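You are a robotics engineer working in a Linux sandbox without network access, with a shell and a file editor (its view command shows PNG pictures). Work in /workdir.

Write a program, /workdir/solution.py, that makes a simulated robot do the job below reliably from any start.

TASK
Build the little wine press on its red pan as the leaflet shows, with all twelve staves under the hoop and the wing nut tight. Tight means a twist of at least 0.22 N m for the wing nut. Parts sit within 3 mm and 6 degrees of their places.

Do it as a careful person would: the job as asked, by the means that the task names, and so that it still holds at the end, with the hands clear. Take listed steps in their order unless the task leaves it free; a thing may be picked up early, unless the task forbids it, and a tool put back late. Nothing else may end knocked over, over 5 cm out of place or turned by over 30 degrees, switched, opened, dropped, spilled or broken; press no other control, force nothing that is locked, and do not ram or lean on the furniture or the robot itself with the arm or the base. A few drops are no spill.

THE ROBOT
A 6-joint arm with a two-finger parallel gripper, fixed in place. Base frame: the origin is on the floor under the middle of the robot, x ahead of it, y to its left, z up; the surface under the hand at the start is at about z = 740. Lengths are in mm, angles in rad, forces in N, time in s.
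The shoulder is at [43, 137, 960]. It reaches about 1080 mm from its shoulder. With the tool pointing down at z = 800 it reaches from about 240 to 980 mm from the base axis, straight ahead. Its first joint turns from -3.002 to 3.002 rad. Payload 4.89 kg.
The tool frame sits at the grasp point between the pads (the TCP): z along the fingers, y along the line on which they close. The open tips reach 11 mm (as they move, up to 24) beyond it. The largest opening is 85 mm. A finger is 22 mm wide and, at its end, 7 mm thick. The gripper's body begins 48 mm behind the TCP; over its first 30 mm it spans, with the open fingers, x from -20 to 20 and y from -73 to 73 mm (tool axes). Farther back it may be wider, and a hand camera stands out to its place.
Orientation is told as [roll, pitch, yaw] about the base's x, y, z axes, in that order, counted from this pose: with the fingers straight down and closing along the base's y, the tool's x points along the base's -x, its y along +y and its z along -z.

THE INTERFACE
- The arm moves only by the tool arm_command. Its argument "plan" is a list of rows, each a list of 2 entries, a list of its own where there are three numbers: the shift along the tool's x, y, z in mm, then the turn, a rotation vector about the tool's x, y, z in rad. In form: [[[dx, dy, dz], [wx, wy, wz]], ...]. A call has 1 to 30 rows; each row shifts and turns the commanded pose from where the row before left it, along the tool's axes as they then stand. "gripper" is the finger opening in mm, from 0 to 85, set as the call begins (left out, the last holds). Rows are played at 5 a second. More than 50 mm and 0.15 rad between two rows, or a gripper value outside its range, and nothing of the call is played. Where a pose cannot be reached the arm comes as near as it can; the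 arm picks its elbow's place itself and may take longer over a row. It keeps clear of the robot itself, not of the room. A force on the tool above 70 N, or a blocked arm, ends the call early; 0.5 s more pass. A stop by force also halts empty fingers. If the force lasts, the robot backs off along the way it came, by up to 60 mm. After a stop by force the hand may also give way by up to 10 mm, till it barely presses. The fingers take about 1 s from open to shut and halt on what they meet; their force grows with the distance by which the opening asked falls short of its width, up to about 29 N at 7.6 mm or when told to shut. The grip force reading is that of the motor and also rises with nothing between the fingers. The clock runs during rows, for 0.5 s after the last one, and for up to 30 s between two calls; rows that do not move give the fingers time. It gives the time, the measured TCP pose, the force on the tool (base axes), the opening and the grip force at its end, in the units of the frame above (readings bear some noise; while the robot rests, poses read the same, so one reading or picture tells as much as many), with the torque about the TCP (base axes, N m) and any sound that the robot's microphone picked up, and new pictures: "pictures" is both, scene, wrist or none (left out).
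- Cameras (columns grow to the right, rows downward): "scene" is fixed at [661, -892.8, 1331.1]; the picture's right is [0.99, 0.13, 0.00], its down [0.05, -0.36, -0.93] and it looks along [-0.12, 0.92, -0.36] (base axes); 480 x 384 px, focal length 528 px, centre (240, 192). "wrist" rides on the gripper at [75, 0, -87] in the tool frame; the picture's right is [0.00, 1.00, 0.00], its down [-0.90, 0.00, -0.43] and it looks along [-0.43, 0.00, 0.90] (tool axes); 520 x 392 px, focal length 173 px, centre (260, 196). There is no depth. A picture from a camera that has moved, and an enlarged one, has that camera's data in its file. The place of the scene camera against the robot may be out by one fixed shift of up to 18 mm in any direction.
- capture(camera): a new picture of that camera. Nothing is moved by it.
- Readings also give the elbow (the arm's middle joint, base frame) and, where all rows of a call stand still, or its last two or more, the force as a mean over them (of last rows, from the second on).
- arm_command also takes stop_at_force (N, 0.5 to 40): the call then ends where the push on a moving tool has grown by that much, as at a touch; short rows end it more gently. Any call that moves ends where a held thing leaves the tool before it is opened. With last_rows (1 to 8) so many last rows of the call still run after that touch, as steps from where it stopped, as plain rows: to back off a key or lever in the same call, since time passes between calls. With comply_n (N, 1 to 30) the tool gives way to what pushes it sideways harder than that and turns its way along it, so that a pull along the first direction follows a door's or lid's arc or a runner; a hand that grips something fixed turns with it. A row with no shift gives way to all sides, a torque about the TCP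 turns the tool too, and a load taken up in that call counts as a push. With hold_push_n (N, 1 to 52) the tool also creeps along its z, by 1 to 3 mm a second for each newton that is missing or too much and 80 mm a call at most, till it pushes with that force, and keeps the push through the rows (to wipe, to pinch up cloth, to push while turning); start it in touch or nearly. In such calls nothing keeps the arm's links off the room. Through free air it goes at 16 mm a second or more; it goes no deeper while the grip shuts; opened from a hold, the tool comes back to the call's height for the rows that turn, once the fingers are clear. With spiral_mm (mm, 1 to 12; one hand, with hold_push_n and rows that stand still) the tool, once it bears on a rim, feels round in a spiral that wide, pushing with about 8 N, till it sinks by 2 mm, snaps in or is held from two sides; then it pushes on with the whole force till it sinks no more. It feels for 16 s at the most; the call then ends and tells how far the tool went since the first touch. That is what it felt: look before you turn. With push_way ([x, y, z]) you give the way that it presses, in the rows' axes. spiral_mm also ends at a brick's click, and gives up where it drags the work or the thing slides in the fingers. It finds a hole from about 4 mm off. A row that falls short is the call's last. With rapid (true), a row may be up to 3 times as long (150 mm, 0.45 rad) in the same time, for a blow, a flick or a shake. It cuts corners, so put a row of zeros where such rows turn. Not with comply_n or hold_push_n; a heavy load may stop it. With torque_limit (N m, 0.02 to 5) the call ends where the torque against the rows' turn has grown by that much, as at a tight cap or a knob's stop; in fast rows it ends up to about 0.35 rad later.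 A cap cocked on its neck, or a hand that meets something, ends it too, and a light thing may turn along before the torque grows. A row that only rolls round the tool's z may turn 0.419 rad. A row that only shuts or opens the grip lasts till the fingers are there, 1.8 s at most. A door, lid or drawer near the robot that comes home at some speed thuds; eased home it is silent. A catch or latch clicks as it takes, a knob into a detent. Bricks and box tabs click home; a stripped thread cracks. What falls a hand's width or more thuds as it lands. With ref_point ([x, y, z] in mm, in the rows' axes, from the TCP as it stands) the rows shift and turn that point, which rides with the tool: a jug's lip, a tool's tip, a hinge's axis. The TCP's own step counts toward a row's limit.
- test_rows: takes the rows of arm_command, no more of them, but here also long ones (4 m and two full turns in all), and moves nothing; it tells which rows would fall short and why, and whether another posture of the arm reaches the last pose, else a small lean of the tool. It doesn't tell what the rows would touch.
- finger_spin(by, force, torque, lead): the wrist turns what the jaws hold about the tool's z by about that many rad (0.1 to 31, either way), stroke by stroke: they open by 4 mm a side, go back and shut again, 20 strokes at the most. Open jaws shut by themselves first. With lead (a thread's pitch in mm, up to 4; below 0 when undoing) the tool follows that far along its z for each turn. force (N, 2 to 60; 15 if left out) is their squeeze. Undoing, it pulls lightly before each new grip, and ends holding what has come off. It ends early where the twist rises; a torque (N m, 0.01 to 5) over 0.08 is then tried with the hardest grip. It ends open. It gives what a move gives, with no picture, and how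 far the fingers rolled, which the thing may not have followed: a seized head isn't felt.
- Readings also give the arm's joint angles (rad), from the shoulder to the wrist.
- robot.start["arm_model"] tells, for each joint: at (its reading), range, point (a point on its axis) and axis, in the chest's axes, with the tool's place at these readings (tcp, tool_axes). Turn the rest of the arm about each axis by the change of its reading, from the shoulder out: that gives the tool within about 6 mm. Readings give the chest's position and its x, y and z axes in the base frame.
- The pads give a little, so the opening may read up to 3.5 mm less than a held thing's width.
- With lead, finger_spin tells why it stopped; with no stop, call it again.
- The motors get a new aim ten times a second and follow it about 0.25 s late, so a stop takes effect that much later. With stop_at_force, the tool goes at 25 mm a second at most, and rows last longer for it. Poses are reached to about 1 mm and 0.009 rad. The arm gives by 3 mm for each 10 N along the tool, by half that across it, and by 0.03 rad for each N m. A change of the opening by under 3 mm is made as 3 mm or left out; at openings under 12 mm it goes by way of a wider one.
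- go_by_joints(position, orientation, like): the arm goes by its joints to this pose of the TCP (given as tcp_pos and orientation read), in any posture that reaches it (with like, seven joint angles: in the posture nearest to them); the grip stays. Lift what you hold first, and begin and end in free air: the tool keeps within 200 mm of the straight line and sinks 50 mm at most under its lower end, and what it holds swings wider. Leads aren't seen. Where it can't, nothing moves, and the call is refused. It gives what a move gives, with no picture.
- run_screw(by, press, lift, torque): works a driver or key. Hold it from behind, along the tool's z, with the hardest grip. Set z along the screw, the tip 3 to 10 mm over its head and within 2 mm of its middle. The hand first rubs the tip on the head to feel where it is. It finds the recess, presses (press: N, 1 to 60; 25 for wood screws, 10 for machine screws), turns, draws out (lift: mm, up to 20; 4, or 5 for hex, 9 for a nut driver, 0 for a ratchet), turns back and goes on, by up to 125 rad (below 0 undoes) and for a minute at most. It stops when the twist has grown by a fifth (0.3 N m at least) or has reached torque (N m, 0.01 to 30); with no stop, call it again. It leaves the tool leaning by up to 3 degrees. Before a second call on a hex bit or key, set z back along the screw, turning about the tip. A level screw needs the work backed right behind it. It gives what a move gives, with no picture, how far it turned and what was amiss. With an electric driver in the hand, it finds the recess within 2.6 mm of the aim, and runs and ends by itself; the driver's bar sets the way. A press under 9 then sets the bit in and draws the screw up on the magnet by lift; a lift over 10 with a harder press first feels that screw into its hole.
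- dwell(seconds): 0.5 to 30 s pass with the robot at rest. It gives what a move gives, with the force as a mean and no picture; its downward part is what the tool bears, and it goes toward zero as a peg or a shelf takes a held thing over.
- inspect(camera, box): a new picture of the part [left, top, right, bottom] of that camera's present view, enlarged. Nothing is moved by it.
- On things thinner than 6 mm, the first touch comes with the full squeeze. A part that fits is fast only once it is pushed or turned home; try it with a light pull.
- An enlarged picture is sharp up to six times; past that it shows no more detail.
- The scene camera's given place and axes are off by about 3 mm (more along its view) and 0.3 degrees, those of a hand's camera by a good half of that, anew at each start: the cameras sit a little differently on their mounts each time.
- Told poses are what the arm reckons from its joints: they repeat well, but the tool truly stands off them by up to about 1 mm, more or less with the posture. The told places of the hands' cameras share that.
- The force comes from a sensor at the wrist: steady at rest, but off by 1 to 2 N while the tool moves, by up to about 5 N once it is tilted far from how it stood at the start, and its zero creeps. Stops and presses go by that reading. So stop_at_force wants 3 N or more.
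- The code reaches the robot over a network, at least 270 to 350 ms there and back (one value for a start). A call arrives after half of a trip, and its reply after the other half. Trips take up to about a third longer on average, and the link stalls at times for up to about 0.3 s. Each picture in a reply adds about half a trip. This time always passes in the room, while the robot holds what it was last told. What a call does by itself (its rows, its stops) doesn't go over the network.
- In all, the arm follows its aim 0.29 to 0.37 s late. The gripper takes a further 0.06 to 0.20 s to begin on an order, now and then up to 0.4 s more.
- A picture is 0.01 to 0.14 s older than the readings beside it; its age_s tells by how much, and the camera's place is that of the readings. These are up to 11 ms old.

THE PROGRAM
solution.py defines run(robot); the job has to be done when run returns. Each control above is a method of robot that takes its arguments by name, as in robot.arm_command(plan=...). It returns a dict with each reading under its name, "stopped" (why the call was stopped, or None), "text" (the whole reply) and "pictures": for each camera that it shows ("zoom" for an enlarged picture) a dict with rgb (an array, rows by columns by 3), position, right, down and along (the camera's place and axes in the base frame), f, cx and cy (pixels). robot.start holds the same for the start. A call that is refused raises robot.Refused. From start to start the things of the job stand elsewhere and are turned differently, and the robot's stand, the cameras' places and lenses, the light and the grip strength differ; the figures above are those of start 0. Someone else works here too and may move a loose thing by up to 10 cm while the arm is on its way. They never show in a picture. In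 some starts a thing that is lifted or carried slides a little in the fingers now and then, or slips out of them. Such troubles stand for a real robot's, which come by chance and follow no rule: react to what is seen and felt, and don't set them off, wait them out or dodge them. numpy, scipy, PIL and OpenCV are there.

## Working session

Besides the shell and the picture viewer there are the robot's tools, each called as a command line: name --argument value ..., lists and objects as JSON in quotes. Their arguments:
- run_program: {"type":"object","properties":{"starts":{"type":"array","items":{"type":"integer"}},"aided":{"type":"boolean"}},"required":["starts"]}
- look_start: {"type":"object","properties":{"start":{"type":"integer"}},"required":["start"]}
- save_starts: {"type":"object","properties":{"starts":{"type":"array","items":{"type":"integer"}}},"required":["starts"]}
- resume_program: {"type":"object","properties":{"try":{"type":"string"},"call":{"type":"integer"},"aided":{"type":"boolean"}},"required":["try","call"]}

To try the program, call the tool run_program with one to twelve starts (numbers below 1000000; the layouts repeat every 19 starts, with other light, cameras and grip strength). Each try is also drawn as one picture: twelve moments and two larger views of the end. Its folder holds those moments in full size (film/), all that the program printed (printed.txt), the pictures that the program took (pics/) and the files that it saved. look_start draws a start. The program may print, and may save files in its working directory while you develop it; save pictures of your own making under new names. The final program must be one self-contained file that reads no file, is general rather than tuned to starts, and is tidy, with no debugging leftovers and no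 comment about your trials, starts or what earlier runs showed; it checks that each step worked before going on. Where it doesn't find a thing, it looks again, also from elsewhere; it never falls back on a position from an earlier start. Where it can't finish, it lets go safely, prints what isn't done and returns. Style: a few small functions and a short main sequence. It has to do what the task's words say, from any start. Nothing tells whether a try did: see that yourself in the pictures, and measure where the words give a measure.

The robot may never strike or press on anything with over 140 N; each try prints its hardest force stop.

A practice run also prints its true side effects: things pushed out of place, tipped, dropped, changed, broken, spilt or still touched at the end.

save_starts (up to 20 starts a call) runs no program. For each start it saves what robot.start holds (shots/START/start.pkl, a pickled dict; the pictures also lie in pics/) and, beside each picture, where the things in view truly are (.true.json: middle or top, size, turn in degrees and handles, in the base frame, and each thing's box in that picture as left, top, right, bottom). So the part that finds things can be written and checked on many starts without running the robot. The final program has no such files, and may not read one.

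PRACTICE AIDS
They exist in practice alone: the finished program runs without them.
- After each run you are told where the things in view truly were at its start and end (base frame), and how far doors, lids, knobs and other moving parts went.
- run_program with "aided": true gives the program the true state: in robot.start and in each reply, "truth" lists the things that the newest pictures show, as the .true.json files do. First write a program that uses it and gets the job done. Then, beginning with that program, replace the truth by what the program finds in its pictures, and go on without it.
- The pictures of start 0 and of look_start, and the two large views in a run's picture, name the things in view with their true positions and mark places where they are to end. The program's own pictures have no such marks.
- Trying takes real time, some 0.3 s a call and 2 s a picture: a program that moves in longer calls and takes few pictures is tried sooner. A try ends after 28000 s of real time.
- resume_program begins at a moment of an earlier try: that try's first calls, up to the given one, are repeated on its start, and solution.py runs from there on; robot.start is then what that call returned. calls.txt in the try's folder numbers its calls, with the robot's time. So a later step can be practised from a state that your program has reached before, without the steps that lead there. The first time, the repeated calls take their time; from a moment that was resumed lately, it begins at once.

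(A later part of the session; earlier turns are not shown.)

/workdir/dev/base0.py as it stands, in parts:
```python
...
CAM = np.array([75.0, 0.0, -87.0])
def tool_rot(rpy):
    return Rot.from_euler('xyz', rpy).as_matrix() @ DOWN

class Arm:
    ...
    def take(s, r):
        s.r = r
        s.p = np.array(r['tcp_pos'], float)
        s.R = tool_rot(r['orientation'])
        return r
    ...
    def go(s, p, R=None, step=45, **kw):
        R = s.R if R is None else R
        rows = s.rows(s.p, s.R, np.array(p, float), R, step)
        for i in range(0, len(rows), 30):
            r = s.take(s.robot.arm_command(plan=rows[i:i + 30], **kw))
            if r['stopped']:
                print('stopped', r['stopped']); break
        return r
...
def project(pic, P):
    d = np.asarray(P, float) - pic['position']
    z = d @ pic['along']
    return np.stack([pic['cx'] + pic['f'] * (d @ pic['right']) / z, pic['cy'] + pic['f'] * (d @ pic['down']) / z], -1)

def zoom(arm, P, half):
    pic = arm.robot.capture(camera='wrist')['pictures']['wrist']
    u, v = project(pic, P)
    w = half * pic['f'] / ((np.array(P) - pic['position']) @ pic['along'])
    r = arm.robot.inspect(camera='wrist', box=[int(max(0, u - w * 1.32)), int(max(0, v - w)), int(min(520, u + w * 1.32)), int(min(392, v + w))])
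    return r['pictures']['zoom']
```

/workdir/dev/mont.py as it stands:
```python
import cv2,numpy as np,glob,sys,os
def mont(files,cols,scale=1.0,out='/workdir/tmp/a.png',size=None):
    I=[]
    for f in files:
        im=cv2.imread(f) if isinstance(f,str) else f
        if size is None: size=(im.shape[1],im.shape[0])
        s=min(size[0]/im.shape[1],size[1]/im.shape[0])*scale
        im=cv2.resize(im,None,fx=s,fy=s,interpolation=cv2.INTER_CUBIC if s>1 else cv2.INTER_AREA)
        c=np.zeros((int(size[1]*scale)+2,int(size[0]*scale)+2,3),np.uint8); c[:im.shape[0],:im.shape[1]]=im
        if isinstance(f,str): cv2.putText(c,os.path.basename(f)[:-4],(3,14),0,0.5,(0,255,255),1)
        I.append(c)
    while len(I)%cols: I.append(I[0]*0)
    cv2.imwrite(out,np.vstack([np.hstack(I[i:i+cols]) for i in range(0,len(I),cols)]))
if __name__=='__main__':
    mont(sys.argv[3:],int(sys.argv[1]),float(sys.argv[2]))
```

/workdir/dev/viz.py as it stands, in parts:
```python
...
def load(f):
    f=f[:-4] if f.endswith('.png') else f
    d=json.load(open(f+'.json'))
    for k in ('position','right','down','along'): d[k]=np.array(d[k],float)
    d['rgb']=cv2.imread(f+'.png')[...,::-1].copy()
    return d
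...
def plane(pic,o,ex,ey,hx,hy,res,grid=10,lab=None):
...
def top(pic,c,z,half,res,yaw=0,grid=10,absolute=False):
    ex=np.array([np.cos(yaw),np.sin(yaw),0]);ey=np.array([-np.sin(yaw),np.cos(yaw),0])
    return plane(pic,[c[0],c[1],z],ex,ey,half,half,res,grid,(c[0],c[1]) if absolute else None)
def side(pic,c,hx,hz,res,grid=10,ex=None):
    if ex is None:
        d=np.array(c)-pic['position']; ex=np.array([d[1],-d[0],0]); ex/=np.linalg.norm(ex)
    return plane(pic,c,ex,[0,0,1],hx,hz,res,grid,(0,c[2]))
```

View /workdir/tmp/a.png

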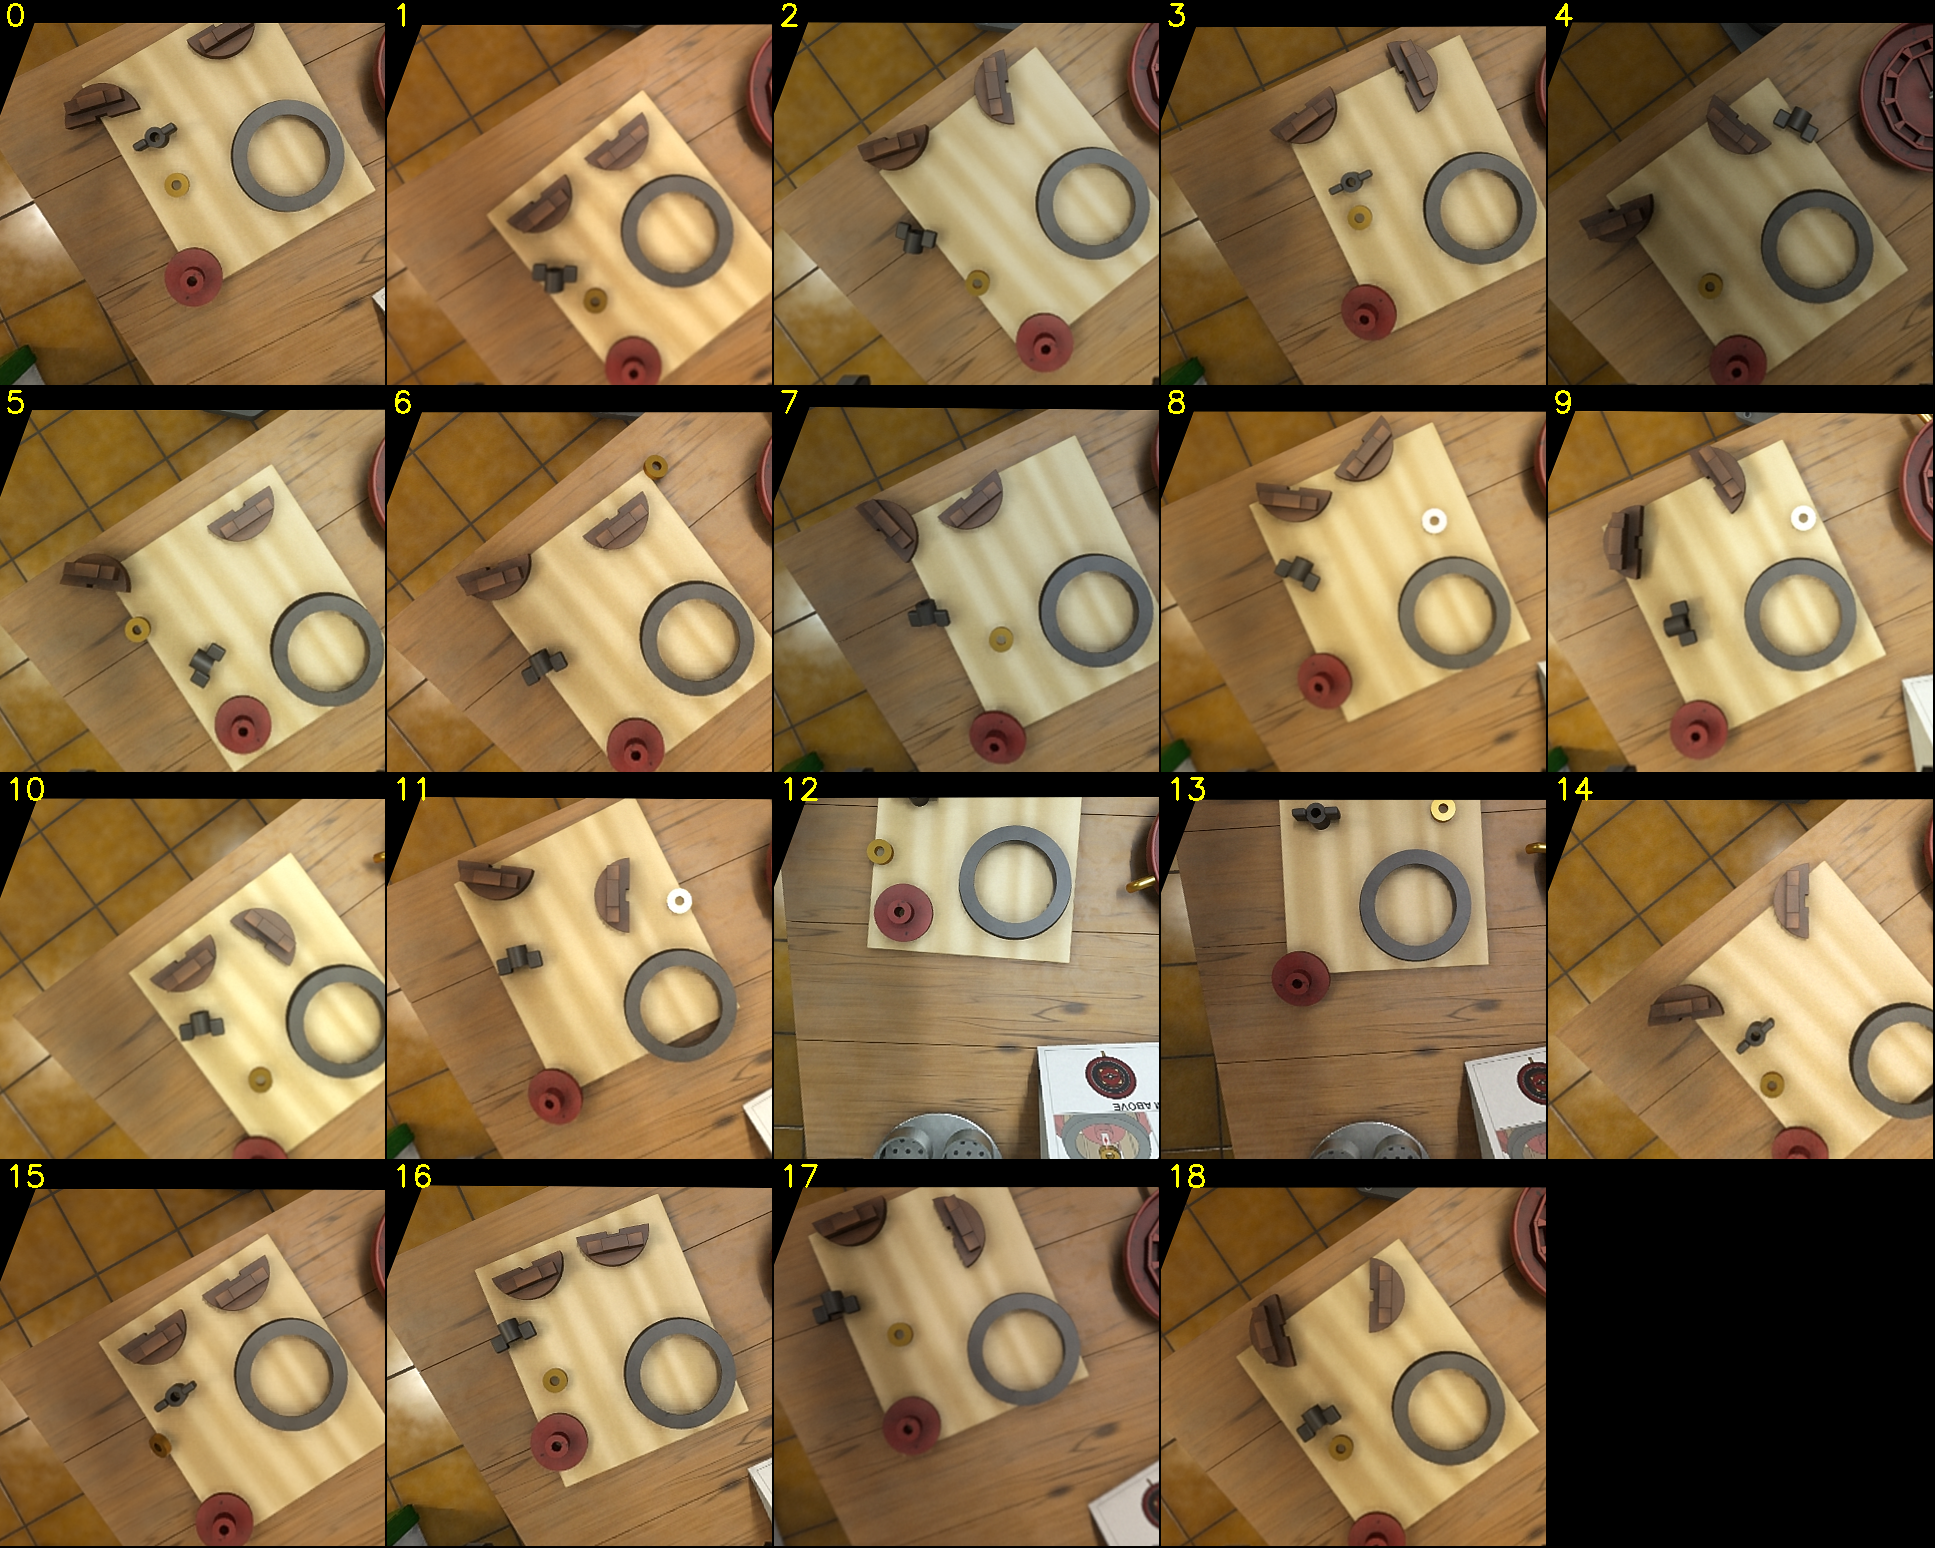

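```bash
cd /workdir; cat dev/base0.py > solution.py; cat >> solution.py <<'EOF'
def view(a,P,yaw,off,z,h,tilt=0):
    R=tool_rot([0,0,yaw])@Rot.from_rotvec([0,tilt,0]).as_matrix()
    c=np.array([P[0]-off*np.cos(yaw),P[1]-off*np.sin(yaw),z])
    a.go(c-R@CAM,R); zoom(a,P,h)
def run(robot):
    a = Arm(robot)
    pan=(378.3,-553,790)
    for i in range(4):
        a.go([430,-600,1000],tool_rot([0,0,-1.0])); print(a.r['tcp_pos'],a.r['orientation'])
    for g in (85,60,40,20,0):
        r=a.take(robot.arm_command(plan=[[[0,0,0],[0,0,0]]]*6,gripper=g)); print(g,r['finger_gap'],r['grip_force'],r['tcp_pos'],r['time'])
        pic=robot.start['pictures']['scene']; u,v=project(pic,a.p+[0,0,50])
        robot.inspect(camera='scene',box=[int(u-75),int(max(0,v-60)),int(u+75),int(v+60)])
        robot.inspect(camera='wrist',box=[160,180,360,330])
    a.go([430,-600,1000],tool_rot([0,0,0.4]),gripper=85)
    robot.inspect(camera='scene',box=[int(u-75),int(max(0,v-60)),int(u+75),int(v+60)])
    for yaw in (-2.5,-1,0.5):
        view(a,pan,yaw,0,1010,110); zoom(a,pan,55)
    view(a,pan,-1,230,960,110); zoom(a,(378.3,-553,780),55); zoom(a,(378.3,-553,875),25)
    a.go([a.p[0],a.p[1],960])
    for n,(x,y,z,h) in {'moon1':(151,-678,765,50),'hoop':(243,-768,760,70),'nut':(100,-863,765,35),'washer':(159,-883,755,25),'plate':(226,-955,760,40)}.items():
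        view(a,(x,y,z),-1.2,170,930,h)
        view(a,(x,y,z),-1.2,80,950,h)
EOF
```

```text
(no output)
```

run_program --starts '[20]'

```text
start 20: the program ran to its end; ended at 81 s after 74 calls; force stops 0; side effects: none; picture: runs/009_start20/film.png
truly, at the start (base frame, mm): press pan middle [388.0, -541.0, 810.0], turned 143.0 degrees; oak stave middle [766.0, -368.0, 792.0], turned -138.0 degrees; oak stave middle [718.0, -411.0, 792.0], turned -138.0 degrees; oak stave middle [670.0, -455.0, 792.0], turned -138.0 degrees; oak stave middle [622.0, -499.0, 792.0], turned -138.0 degrees; oak stave middle [722.0, -320.0, 792.0], turned -138.0 degrees; oak stave middle [674.0, -363.0, 792.0], turned -138.0 degrees; oak stave middle [626.0, -407.0, 792.0], turned -138.0 degrees; oak stave middle [578.0, -451.0, 792.0], turned -138.0 degrees; oak stave middle [679.0, -272.0, 792.0], turned -138.0 degrees; oak stave middle [631.0, -315.0, 792.0], turned -138.0 degrees; oak stave middle [583.0, -359.0, 792.0], turned -138.0 degrees; oak stave middle [535.0, -403.0, 792.0], turned -138.0 degrees; half-moon board middle [152.0, -678.0, 766.0], turned -128.0 degrees; pale block middle [624.0, -190.0, 759.0], turned -19.0 degrees; half-moon board middle [71.0, -780.0, 766.0], turned -128.0 degrees
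truly, at the end (base frame, mm): press pan middle [388.0, -541.0, 810.0], turned 143.0 degrees; oak stave middle [766.0, -368.0, 792.0], turned -138.0 degrees; oak stave middle [718.0, -411.0, 792.0], turned -138.0 degrees; oak stave middle [670.0, -455.0, 792.0], turned -138.0 degrees; oak stave middle [622.0, -499.0, 792.0], turned -138.0 degrees; oak stave middle [722.0, -320.0, 792.0], turned -138.0 degrees; oak stave middle [674.0, -363.0, 792.0], turned -138.0 degrees; oak stave middle [626.0, -407.0, 792.0], turned -138.0 degrees; oak stave middle [578.0, -451.0, 792.0], turned -138.0 degrees; oak stave middle [679.0, -272.0, 792.0], turned -138.0 degrees; oak stave middle [631.0, -315.0, 792.0], turned -138.0 degrees; oak stave middle [583.0, -359.0, 792.0], turned -138.0 degrees; oak stave middle [535.0, -403.0, 792.0], turned -138.0 degrees; half-moon board middle [152.0, -678.0, 766.0], turned -128.0 degrees; pale block middle [624.0, -190.0, 759.0], turned -19.0 degrees; half-moon board middle [71.0, -780.0, 766.0], turned -128.0 degrees
[429.9, -600.0, 1000.5] [0.0, -0.003, -0.996]
[429.8, -600.0, 1000.5] [0.0, -0.002, -0.999]
[430.1, -600.0, 999.6] [0.0, -0.002, -1.007]
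[430.1, -600.1, 999.7] [-0.003, 0.007, -0.998]
85 85.1 0.0 [430.1, -600.1, 999.7] 8.2
60 60.5 0.0 [430.1, -600.1, 999.6] 12.1
40 40.3 0.1 [430.1, -600.1, 999.7] 15.7
20 20.3 0.1 [430.1, -600.1, 999.6] 19.4
0 0.0 23.9 [430.1, -600.1, 999.7] 23.0
```

```bash
cd /workdir; Z=$(ls runs/009_start20/pics/*zoom.png); echo $Z | tr ' ' '\n' | xargs -n1 basename | tr '\n' ' '; python3 dev/mont.py 4 0.95 $(echo "$Z" | sed -n '1p;5p;9p;11p;2p;6p;8p;10p;18p;19p;20p;25p')
```

```text
007_zoom.png 008_zoom.png 011_zoom.png 012_zoom.png 014_zoom.png 015_zoom.png 018_zoom.png 019_zoom.png 021_zoom.png 022_zoom.png 025_zoom.png 029_zoom.png 031_zoom.png 035_zoom.png 037_zoom.png 041_zoom.png 043_zoom.png 047_zoom.png 049_zoom.png 051_zoom.png 056_zoom.png 059_zoom.png 063_zoom.png 066_zoom.png 070_zoom.png 073_zoom.png 077_zoom.png 080_zoom.png 084_zoom.png 087_zoom.png 
```

View /workdir/tmp/a.png

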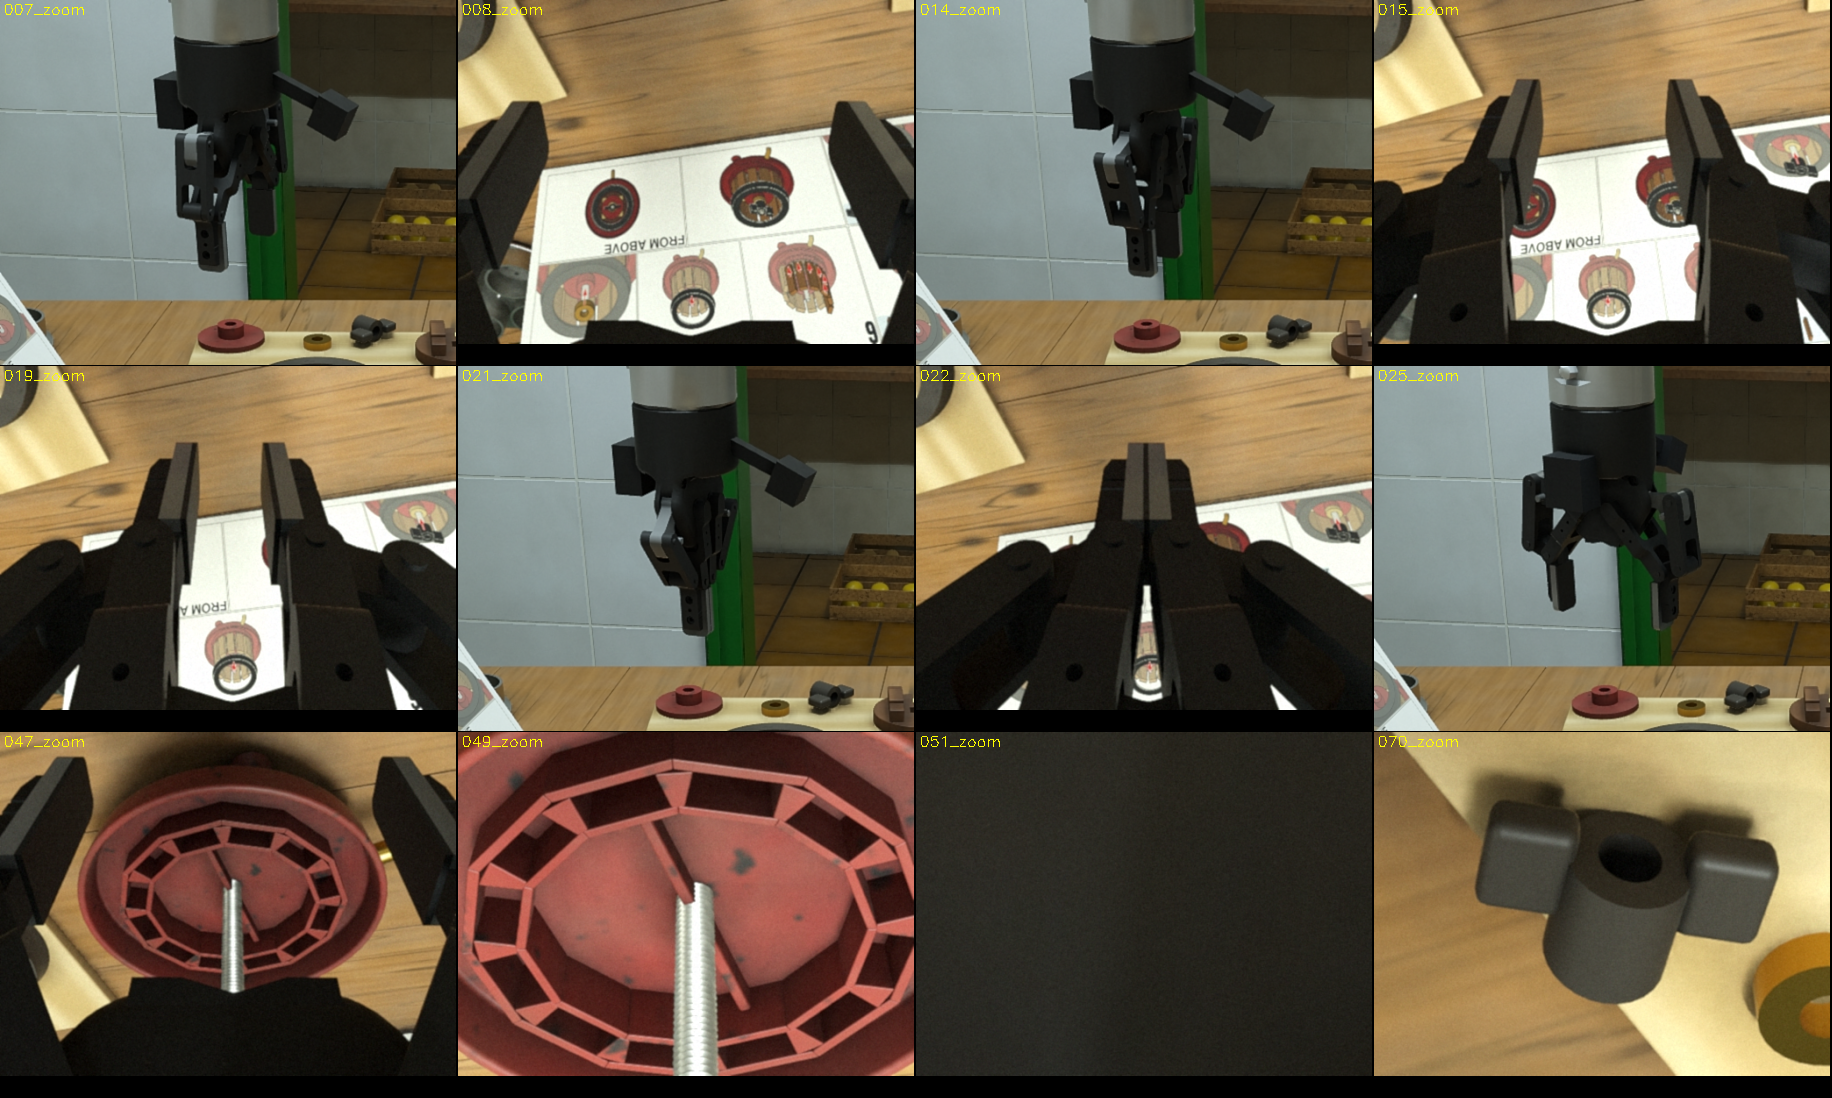

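```bash
cd /workdir; python3 - <<'EOF'
import sys;sys.path.insert(0,'dev')
from viz import *;from mont import mont
from scipy.spatial.transform import Rotation as Rot
D='runs/009_start20/pics/'
def tr(y): return Rot.from_euler('xyz',[0,0,y]).as_matrix()@np.diag([-1.,1,-1])
I=[]
p=load(D+'021_zoom');R=tr(-0.998);o=np.array([430.1,-600.1,999.7+80])
I.append(plane(p,o,R[:,0],[0,0,1],120,120,0.4,20,(0,80)))
p=load(D+'025_zoom');R=tr(0.4)
I.append(plane(p,o,-R[:,1],[0,0,1],120,120,0.4,20,(0,80)))
print(p['position'],p['along'])
p=load('runs/005_start1/pics/001_zoom');I.append(side(p,(378.3,-553,810),110,110,0.367,10))
p=load(D+'035_zoom');I.append(top(p,(378.3,-553),783,80,0.267,yaw=np.radians(143),grid=10))
p=load('runs/005_start1/pics/002_zoom');I.append(side(p,(151,-678,770),50,50,0.167,10))
p=load('runs/005_start1/pics/004_zoom');I.append(side(p,(243,-768,760),80,80,0.267,10))
mont(I,3)
EOF
```

```text
[ 930.7  223.9 1310.8] [-0.5561 -0.685  -0.4707]
```

View /workdir/tmp/a.png

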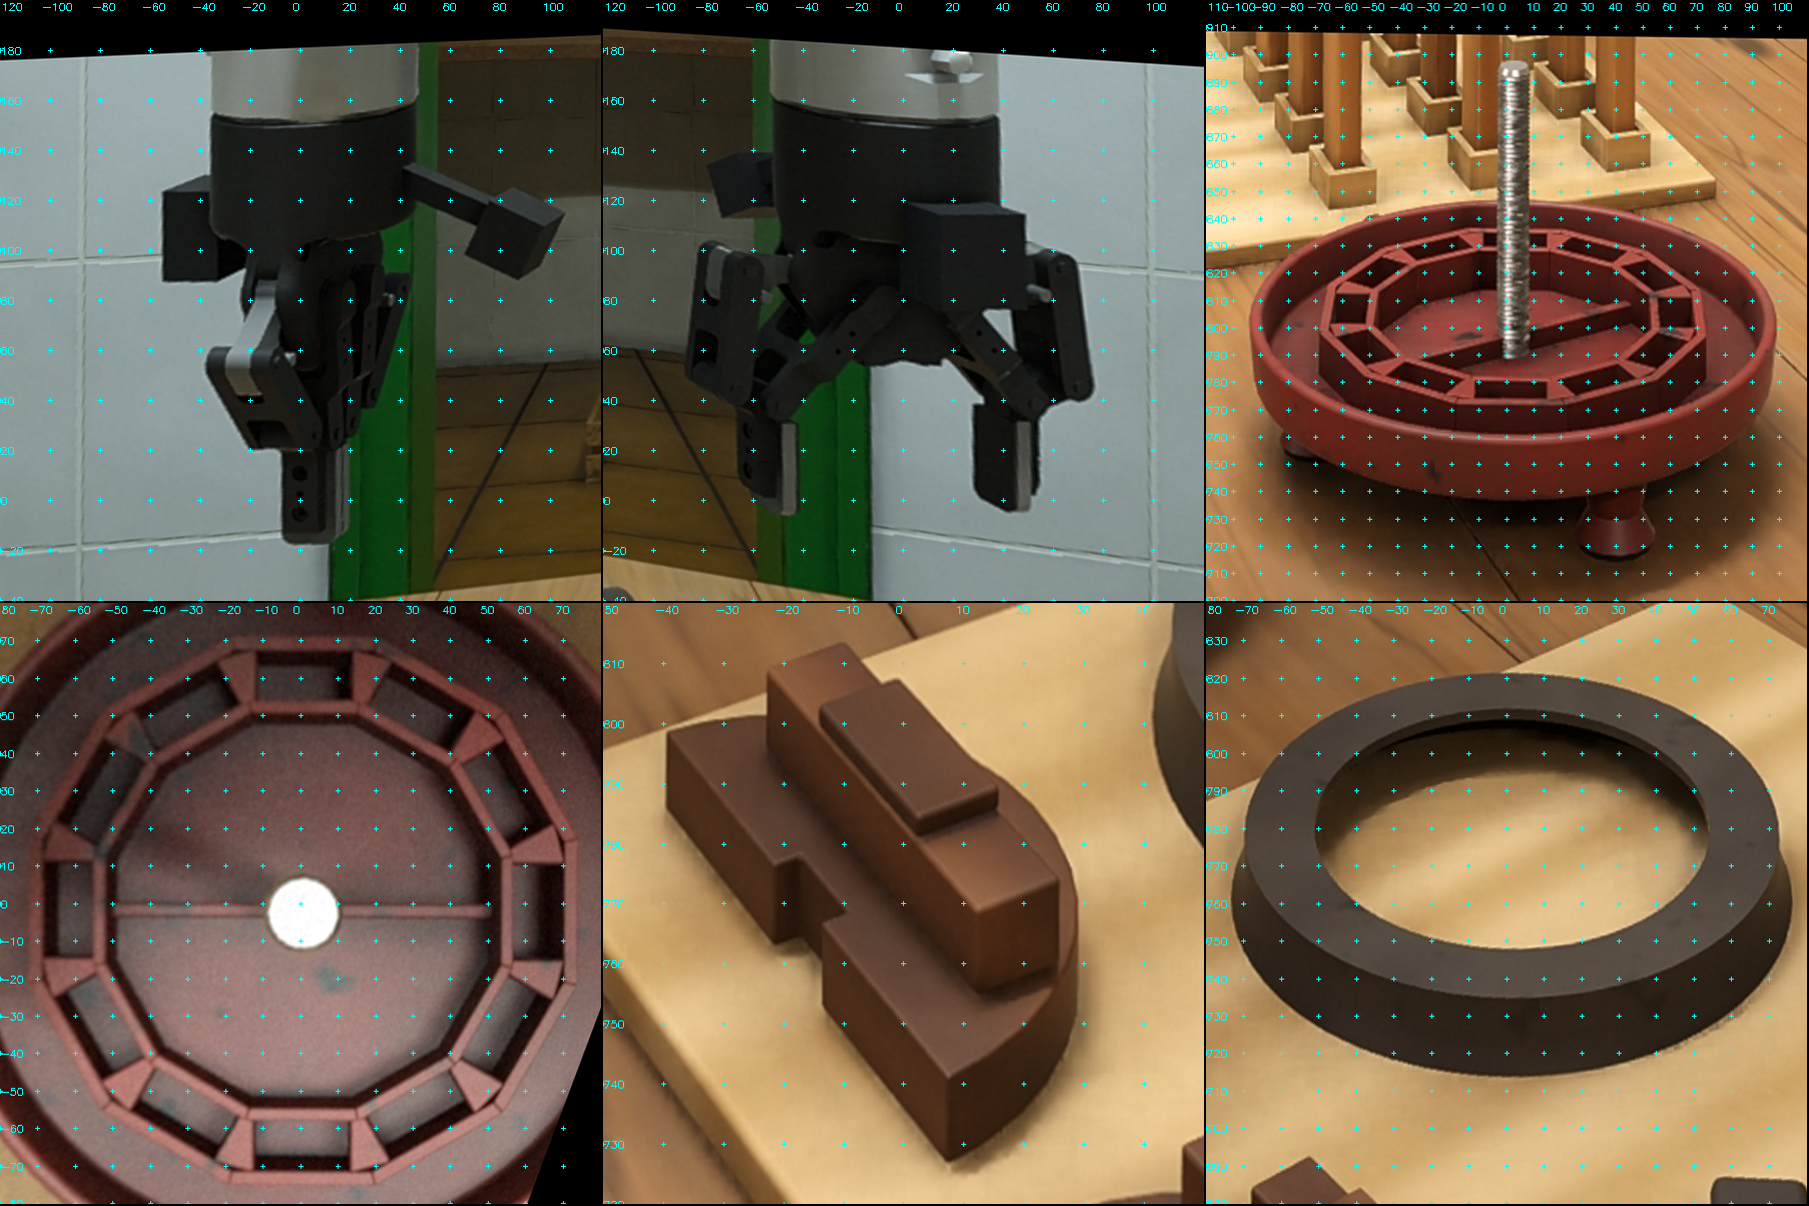

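```bash
cd /workdir
mkdir -p src; cat > src/a_geo.py <<'EOF'
"""Builds the little wine press: half-moon boards, blocks, plate, staves, hoop, washer, wing nut.

Every part is found by matching a model of its edges to pictures of the hand's camera. A grasp is
chosen that is in reach and clear of the other things both where the part lies and where it goes;
a part that lies wrongly is first stood upright. Lengths are in mm, poses are 4 x 4 matrices.
"""
import itertools

import cv2
import numpy as np
from scipy import ndimage
from scipy.spatial.transform import Rotation

UP = np.array([0.0, 0.0, 1.0])


# ---------------------------------------------------------------- poses

def pose(shift=(0, 0, 0), turn=(0, 0, 0)):
    """A pose from a shift and a rotation vector."""
    T = np.eye(4)
    T[:3, :3] = cv2.Rodrigues(np.array(turn, float))[0]
    T[:3, 3] = shift
    return T


def flat(x, y, z, yaw=0.0):
    return pose((x, y, z), (0, 0, yaw))


def inv(T):
    return np.linalg.inv(T)


def apply(T, points):
    return np.asarray(points, float) @ T[:3, :3].T + T[:3, 3]


def moved(T, shift=(0, 0, 0), turn=(0, 0, 0)):
    """T shifted, and turned about its own origin, along the base's axes."""
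    out = pose(T[:3, 3] + shift, turn)
    out[:3, :3] = out[:3, :3] @ T[:3, :3]
    return out


def turn_of(T):
    return Rotation.from_matrix(T[:3, :3]).as_rotvec()


def yaw_of(T):
    return np.arctan2(T[1, 0], T[0, 0])


def norm(v):
    return np.linalg.norm(v, axis=-1)


def unit(v):
    return v / np.maximum(norm(v), 1e-9)[..., None]


def angle(a, b):
    return np.arccos(np.clip(unit(a) @ unit(b), -1, 1))


def wrap(a):
    return (a + np.pi) % (2 * np.pi) - np.pi


# ---------------------------------------------------------------- shapes

def circle(radius, corners=36, phase=0.0):
    a = phase + np.arange(corners) * 2 * np.pi / corners
    return radius * np.c_[np.cos(a), np.sin(a)]


def rect(x0, x1, y0, y1):
    return np.array([[x0, y0], [x1, y0], [x1, y1], [x0, y1]], float)


def at_height(outline, z):
    return np.c_[outline, np.full(len(outline), float(z))]


class Solid:
    """A convex prism over an outline; it may taper upward and have a round bore."""

    def __init__(self, outline, z0, z1, taper=1.0, bore=0.0):
        self.low, self.high, self.bore = at_height(outline, z0), at_height(outline * taper, z1), bore
        sides = unit(np.cross(np.roll(self.low, -1, 0) - self.low, self.high - self.low))
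        self.normals = np.vstack([sides, UP, -UP])
        self.offsets = np.r_[np.sum(sides * self.low, 1), z1, -z0]

    def edges(self):
        """Each edge as its two ends and the normals of the faces that meet in it."""
        n = len(self.low)
        for i in range(n):
            j, side = (i + 1) % n, self.normals[i]
            yield self.low[i], self.low[j], side, -UP
            yield self.high[i], self.high[j], side, UP
            yield self.low[j], self.high[j], side, self.normals[j]
        if self.bore:
            yield from loop_edges(at_height(circle(self.bore, 24), self.high[0, 2]), UP)
            yield from loop_edges(at_height(circle(self.bore, 24), self.low[0, 2]), -UP)

    def holds(self, points):
        inside = np.all(points @ self.normals.T < self.offsets, -1)
        return inside & (norm(points[..., :2]) >= self.bore)

    def hides(self, points, eye):
        """Which points the solid hides from the eye."""
        way = eye - points
        room, rate = self.offsets - 0.4 - points @ self.normals.T, way @ self.normals.T
        t = room / np.where(np.abs(rate) < 1e-9, 1e-9, rate)
        enter, leave = np.where(rate < 0, t, 0).max(1), np.where(rate >= 0, t, 1).min(1)
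        hidden = np.maximum(enter, 0) < np.minimum(leave, 1)
        if self.bore:
            widest = np.maximum(*(norm((points + way * s[:, None])[:, :2]) for s in (enter, leave)))
            hidden &= widest > self.bore + 0.4
        return hidden


def box(x0, x1, y0, y1, z0, z1):
    return Solid(rect(x0, x1, y0, y1), z0, z1)


def loop_edges(corners, normal):
    for a, b in zip(corners, np.roll(corners, -1, 0)):
        yield a, b, normal, normal


class Shape:
    """Solids and lines drawn on level faces, with points spread along all their edges."""

    def __init__(self, solids, lines=(), step=2.5):
        self.solids = solids
        edges = [e for s in solids for e in s.edges()] + [e for c in lines for e in loop_edges(c, UP)]
        samples = []
        for a, b, first, second in edges:
            count = max(1, int(round(norm(b - a) / step)))
            for t in (np.arange(count) + 0.5) / count:
                samples.append([a + (b - a) * t, unit(b - a), first, second])
        samples = np.array(samples)
        points, first, second = samples[:, 0], samples[:, 2], samples[:, 3]
        bend = np.sum(first * second, 1)
        filled = sum(self.holds(points + 0.2 * (i * first + j * second)) for i in (-1, 1) for j in (-1, 1))
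        keep = (bend > 0.9) | (filled % 2 == 1)
        self.points, self.tangents, self.first, self.second = samples[keep].transpose(1, 0, 2)
        self.sharp = ((bend < 0.9) | (bend > 0.99999))[keep]
        self.low, self.high = self.points.min(0), self.points.max(0)
        self.middle, self.radius = (self.low + self.high) / 2, norm(self.high - self.low) / 2

    def holds(self, points):
        return np.any([s.holds(points) for s in self.solids], 0)

    def hides(self, points, eye):
        return np.any([s.hides(points, eye) for s in self.solids], 0)

    def outline(self, eye):
        """Indices of the edge points that show from the eye."""
        first, second = (np.sum(n * (eye - self.points), 1) > 0 for n in (self.first, self.second))
        shown = np.flatnonzero(np.where(self.sharp, first | second, first != second))
        return shown[~self.hides(self.points[shown], eye)]
EOF
cat > src/c_fit.py <<'EOF'


# ---------------------------------------------------------------- fitting models to pictures

class View:
    """A picture of the hand's camera, with the pose of the camera and the things that block its sight."""

    def __init__(self, picture, mount, blockers=()):
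        self.told = np.eye(4)
        axes = np.array([picture[k] for k in ("right", "down", "along")], float).T
        self.told[:3, :3] = Rotation.from_matrix(axes).as_matrix()
        self.told[:3, 3] = picture["position"]
        self.camera = self.told @ mount
        self.f, self.centre = picture["f"], np.array([picture["cx"], picture["cy"]]) - 0.5
        self.image = cv2.GaussianBlur(np.float32(picture["rgb"]), (0, 0), 0.8)
        self.blockers = list(blockers)

    def project(self, points):
        """Pixels and depths of points."""
        local = (points - self.camera[:3, 3]) @ self.camera[:3, :3]
        depth = np.maximum(local[..., 2], 1.0)
        return self.centre + self.f * local[..., :2] / depth[..., None], depth

    def covers(self, pixels, border=2):
        return np.all((pixels > border) & (pixels < np.array(self.image.shape[1::-1]) - 1 - border), -1)

    def colours(self, pixels):
        x, y = np.float32(pixels[..., 0]), np.float32(pixels[..., 1])
        return cv2.remap(self.image, x, y, cv2.INTER_LINEAR, borderMode=cv2.BORDER_REPLICATE)

    def shows(self, points, blockers=()):
        """Which points lie in the picture with nothing known in front of them."""
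        seen, eye = self.covers(self.project(points)[0], 4), self.camera[:3, 3]
        for shape, T in [*self.blockers, *blockers]:
            way, to_middle = unit(points - eye), apply(T, shape.middle) - eye
            near = np.flatnonzero(seen & (norm(np.cross(way, to_middle)) < shape.radius + 2))
            if len(near):
                back = inv(T)
                seen[near] = ~shape.hides(apply(back, points[near]), apply(back, eye))
        return seen


def visible_edges(shape, T, view, blockers):
    shown = shape.outline(apply(inv(T), view.camera[:3, 3]))
    return shown[view.shows(apply(T, shape.points[shown]), blockers)]


def match_edges(shape, T, view, shown, reach):
    """Looks across each model edge for a picture edge: (its pixel, the way across, its weight, the miss in mm)."""
    points = apply(T, shape.points[shown])
    pixels, depth = view.project(points)
    along = unit(view.project(points + shape.tangents[shown] @ T[:3, :3].T)[0] - pixels)
    across, scale = along[:, ::-1] * [1, -1], view.f / depth
    stride = np.maximum(0.5, reach * scale / 12)
    steps = np.arange(-14, 15) * stride[:, None]
    line = pixels[:, None] + steps[..., None] * across[:, None]
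    strips = [view.colours(line + (k * np.maximum(1.2, 0.5 * scale))[:, None, None] * along[:, None])
              for k in (-2, -1, 0, 1, 2)]
    profile = np.mean(strips, 0)
    slope = norm(profile[:, 2:] - profile[:, :-2]) / (2 * stride[:, None])
    skew = norm(np.mean(strips[:2], 0) - np.mean(strips[3:], 0))[:, 1:-1] / (3 * np.maximum(1.2, 0.5 * scale))[:, None]
    contrast = np.maximum(slope - skew, 0) / (norm(profile[:, 1:-1]) + 60)
    strength = (contrast ** 2 / (contrast ** 2 + 0.008 ** 2) * (1 + 0.1 * np.log(contrast / 0.03 + 1e-3)))[:, 1:-1]
    peak = (slope[:, 1:-1] >= slope[:, 2:]) & (slope[:, 1:-1] >= slope[:, :-2])
    nearness = np.exp(-0.5 * (steps[:, 2:-2] / np.maximum(1.5, 0.7 * reach * scale)[:, None]) ** 2)
    best, rows = np.argmax(strength * peak * nearness, 1), np.arange(len(shown))
    a, b, c = (slope[rows, best + k] for k in range(3))
    offset = steps[rows, best + 2] + stride * np.clip((a - c) / np.minimum(2 * (a - 2 * b + c), -1e-6), -0.5, 0.5)
    weight = np.clip((strength * peak)[rows, best], 0, 1)
    return pixels + offset[:, None] * across, across, weight, offset / scale


def edge_rows(shape, T, view, shown, reach):
    """Weighted least-squares rows for a small move of the shape and of the camera, and the share that matches."""
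    _, across, weight, miss = match_edges(shape, T, view, shown, reach)
    points = apply(T, shape.points[shown])
    local = apply(inv(view.camera), points)
    push = np.c_[across, -np.sum(across * local[:, :2], 1) / local[:, 2]]
    in_base = push @ view.camera[:3, :3].T
    rows = np.c_[in_base, np.cross(points - apply(T, shape.middle), in_base), -push, -np.cross(local, push)]
    slack = np.maximum(0.4 * reach, 0.6 * local[:, 2] / view.f)
    root = np.sqrt(weight) / (1 + (miss / slack) ** 2)
    return rows * root[:, None], miss * root, weight * np.exp(-0.5 * (miss / slack) ** 2)


FREE = np.diag(1 / np.array([30, 30, 30, 0.7, 0.7, 0.7]))
LEVEL = np.diag(1 / np.array([30, 30, 0.05, 1e-4, 1e-4, 0.7]))


def fit(shape, T, views, blockers=(), stiffness=FREE, reaches=(4, 3, 2, 1.5, 1, 1)):
    """Moves the shape onto the edges in the pictures. Gives its pose and the share of its edges that match."""
    drift, share = np.zeros(6), 0.0
    for reach in reaches:
        sets = [(view, visible_edges(shape, T, view, blockers)) for view in views]
        found = [edge_rows(shape, T, view, shown, reach) for view, shown in sets if len(shown) > 5]
        if not found:
            return T, 0.0
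        rows, miss, matches = (np.concatenate(part) for part in zip(*found))
        step = np.linalg.lstsq(np.vstack([rows[:, :6], stiffness]), np.r_[miss, -stiffness @ drift], rcond=None)[0]
        middle = apply(T, shape.middle)
        T = pose(middle + step[:3], step[3:]) @ pose(-middle) @ T
        drift, share = drift + step, matches.sum() / (len(matches) + 5)
    return T, share
EOF
cat > dev/dims.py <<'EOF'
import sys;sys.path.insert(0,'/workdir/dev')
import viz;from mont import mont
exec(open('/workdir/src/a_geo.py').read());exec(open('/workdir/src/c_fit.py').read())
def overlay(shape,T,v,bl=()):
    im=cv2.resize(np.uint8(np.clip(v.image[...,::-1]*1.2,0,255)),None,fx=2,fy=2,interpolation=cv2.INTER_CUBIC)
    sh=visible_edges(shape,T,v,bl)
    for p in v.project(apply(T,shape.points[sh]))[0]: cv2.circle(im,tuple(np.int32((p*2+0.5)*8)),10,(0,255,0),-1,cv2.LINE_AA,3)
    return im
def fitdims(build,P,T,views,stiff,mount=None,reaches=(4,3,3,2,2,1.5,1.5,1,1,1,.8,.8),fixed=(),sig=3):
    keys=[k for k in P if k not in fixed];P=dict(P);P0=dict(P)
    for reach in reaches:
        S=build(**P);D=[]
        for k in keys:
            for e in (1e-4,-1e-4):
                S2=build(**{**P,k:P[k]+e})
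                if len(S2.points)==len(S.points):break
            D.append((S2.points-S.points)/e@T[:3,:3].T)
        A=[];b=[];M=[]
        for v in views:
            sh=visible_edges(S,T,v,());r,m,mt=edge_rows(S,T,v,sh,reach)
            A.append(np.c_[r,np.array([np.sum(r[:,:3]*d[sh],1) for d in D]).reshape(len(keys),len(sh)).T]);b.append(m);M.append(mt)
        A=np.vstack(A);b=np.concatenate(b);n=A.shape[1]
        pr=np.zeros((n,n));pr[:6,:6]=stiff;pr[6:12,6:12]=np.diag([.5,.5,100,200,200,200]) if mount is not None else np.eye(6)*1e6;pr[12:,12:]=np.eye(n-12)/sig
        x=np.linalg.lstsq(np.vstack([A,pr]),np.r_[b,np.zeros(n)],rcond=None)[0]
        c=apply(T,S.middle);T=pose(c+x[:3],x[3:6])@pose(-c)@T
        if mount is not None:
            mount=mount@pose(x[6:9],x[9:12])
            for v in views:v.camera=v.told@mount
        for k,d in zip(keys,x[12:]):P[k]+=d
    print({k:round(float(v),2) for k,v in P.items()},np.round(T[:3,3],2),np.round(np.degrees(turn_of(T)),2),'share %.2f'%np.concatenate(M).mean())
    return P,T,mount
def pan(ai=50.5,p0=54,p1=67.5,ao=71,pw=13,zt=52,rr=97,zr=47,zs=141,rs=6,zf=36,zb=44):
    k=1/np.cos(np.pi/12)
    lines=[at_height(circle(a*k,12,np.pi/12),zt) for a in (ai,ao)]+[apply(flat(0,0,0,i*np.pi/6),at_height(rect(p0,p1,-pw,pw),zt)) for i in range(12)]
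    lines+=[at_height(circle(rr,72),zr),at_height(rect(7,48,-1.5,1.5),zb),at_height(rect(-48,-7,-1.5,1.5),zb)]
    return Shape([Solid(circle(rs,24),zf,zs)],lines)
EOF
cat > tmp/t.py <<'EOF'
exec(open('/workdir/dev/dims.py').read())
D='runs/009_start20/pics/'
V=[View(viz.load(D+'%03d_zoom'%i),np.eye(4)) for i in (29,31,35,37,41,43,49)]
P=dict(ai=50.5,p0=54,p1=67.5,ao=71,pw=13,zt=52,rr=97,zr=47,zs=141,rs=6,zf=36,zb=44)
T=flat(379,-553,740,np.radians(143))
P,T,M=fitdims(pan,P,T,V,np.diag([.03,.03,1e3,1e4,1e4,1]),mount=np.eye(4),fixed=['zf'])
print(M.round(4));np.save('tmp/M20.npy',M)
mont([overlay(pan(**P),T,V[i]) for i in (0,6)],2,0.8)
EOF
python3 tmp/t.py
```

```text
{'ai': 50.65, 'p0': 53.31, 'p1': 66.61, 'ao': 69.74, 'pw': 12.62, 'zt': 52.95, 'rr': 96.0, 'zr': 50.86, 'zs': 122.62, 'rs': 5.97, 'zf': 36.0, 'zb': 44.38} [ 378.94 -552.61  740.  ] [ 1.0000e-02 -0.0000e+00  1.4261e+02] share 0.84
[[ 1.     -0.0011 -0.0027 -0.4084]
 [ 0.0011  1.      0.0018  0.9187]
 [ 0.0027 -0.0018  1.     -0.0027]
 [ 0.      0.      0.      1.    ]]
```

View /workdir/tmp/a.png

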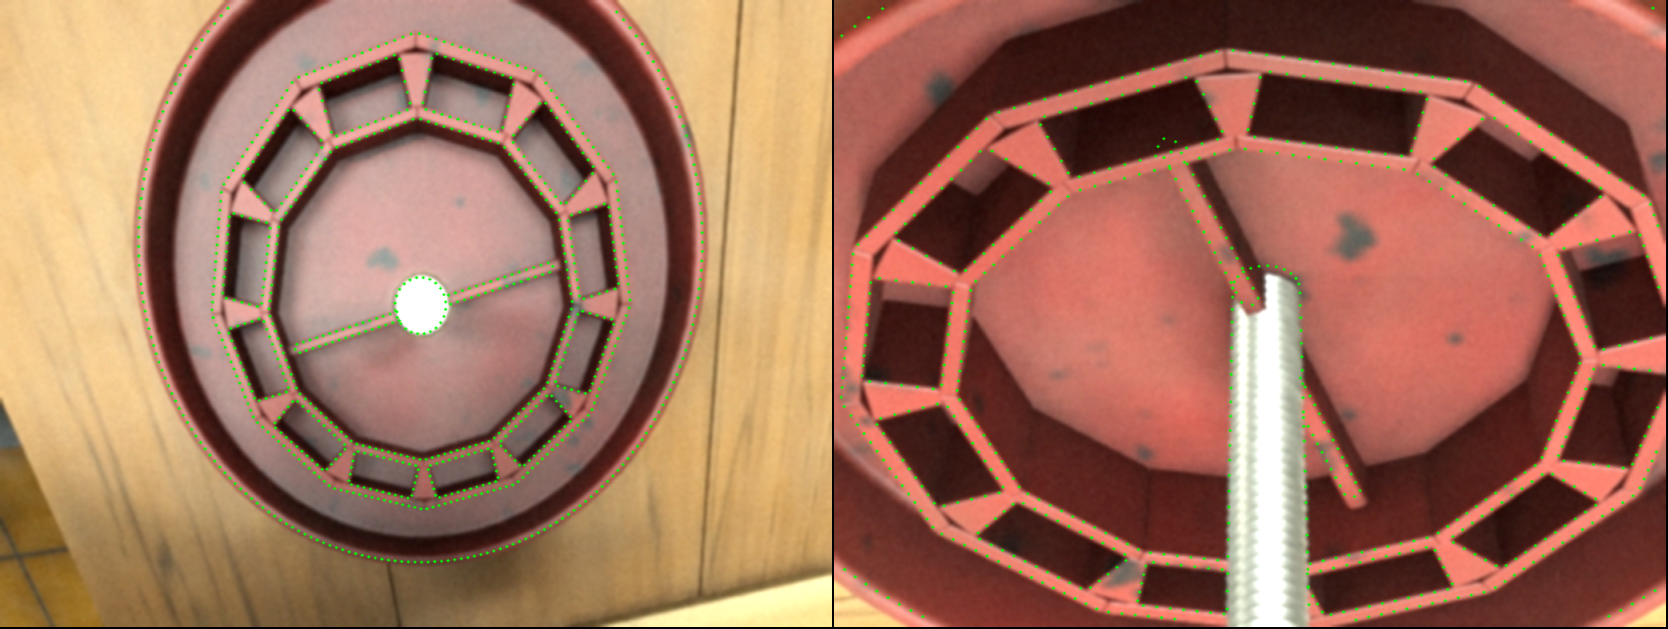

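```bash
cd /workdir; cat >> dev/dims.py <<'EOF'
def moon(r=48.6,y0=2.5,h=14,nw=8.4,nd=7,bl=35.5,b0=16,b1=32,hb=28,pl=17.5,hp=32):
    def arc(y): 
        a=np.arcsin(y/r);t=np.linspace(a,np.pi-a,21);return r*np.c_[np.cos(t),np.sin(t)]
    e,e0=np.sqrt(r*r-nd*nd),np.sqrt(r*r-y0*y0)
    ear=np.array([[nw,y0],[e0,y0],[e,nd],[nw,nd]])
    return Shape([Solid(arc(nd),0,h),Solid(ear,0,h),Solid((ear*[-1,1])[::-1],0,h),box(-bl,bl,b0,b1,h,hb),box(-pl,pl,b0,b1,hb,hp)])
def hoop(r0=74.5,r1=71,ri=52.3,h=18): return Shape([Solid(circle(r0,72),0,h,r1/r0,ri)])
def plate(r=37,h=8,rb=15,hb=22,ri=6.5): return Shape([Solid(circle(r,48),0,h,1,ri),Solid(circle(rb),h,hb,1,ri)])
def washer(r=16,h=8,ri=6.5): return Shape([Solid(circle(r),0,h,1,ri)],step=1.5)
def nut(r=12.5,h=26,ri=6,w0=11.5,w1=28.5,t=6,z0=10.5,z1=32): return Shape([Solid(circle(r),0,h,1,ri),box(w0,w1,-t,t,z0,z1),box(-w1,-w0,-t,t,z0,z1)],step=1.5)
import inspect as _i
def defaults(f): return {k:v.default for k,v in _i.signature(f).parameters.items()}
EOF
cat > tmp/t.py <<'EOF'
exec(open('/workdir/dev/dims.py').read())
D='runs/009_start20/pics/';M=np.load('tmp/M20.npy');I=[]
lev=np.diag([.03,.03,.3,1e4,1e4,1])
for f,ids,T,st in [(moon,(56,59),flat(133,-663.5,750,np.radians(-128.5)),lev),(hoop,(63,66),flat(243,-768,750),lev),(plate,(84,87),flat(226,-955,750),lev),(washer,(77,80),flat(159.5,-883,750),lev),(nut,(70,73),flat(103.5,-878.5,762.5,0.15)@pose(turn=(-np.pi/2,0,0)),FREE)]:
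    V=[View(viz.load(D+'%03d_zoom'%i),M) for i in ids]
    T,s=fit(f(),T,V)
    P,T,_=fitdims(f,defaults(f),T,V,st)
    I+=[overlay(f(**P),T,v) for v in V]
mont(I,4,0.46)
EOF
python3 tmp/t.py
```

```text
{'r': 48.75, 'y0': 3.5, 'h': 13.57, 'nw': 8.16, 'nd': 8.42, 'bl': 35.72, 'b0': 16.76, 'b1': 32.19, 'hb': 27.08, 'pl': 16.53, 'hp': 31.22} [ 131.   -661.29  752.54] [-4.000e-02 -8.300e-01 -1.288e+02] share 0.86
{'r0': 74.9, 'r1': 71.37, 'ri': 53.09, 'h': 16.31} [ 243.55 -767.42  752.75] [-0.35 -0.09  0.24] share 0.83
{'r': 37.77, 'h': 6.83, 'rb': 14.85, 'hb': 21.1, 'ri': 6.59} [ 227.01 -954.89  752.5 ] [-0.64 -0.13  2.27] share 0.85
{'r': 15.99, 'h': 9.06, 'ri': 6.74} [ 159.32 -881.71  751.92] [ 0.08 -0.03  2.41] share 0.93
{'r': 13.06, 'h': 26.17, 'ri': 6.5, 'w0': 12.32, 'w1': 28.76, 't': 4.07, 'z0': 11.86, 'z1': 31.69} [ 103.85 -877.35  763.94] [-89.73  -7.71   7.65] share 0.79
```

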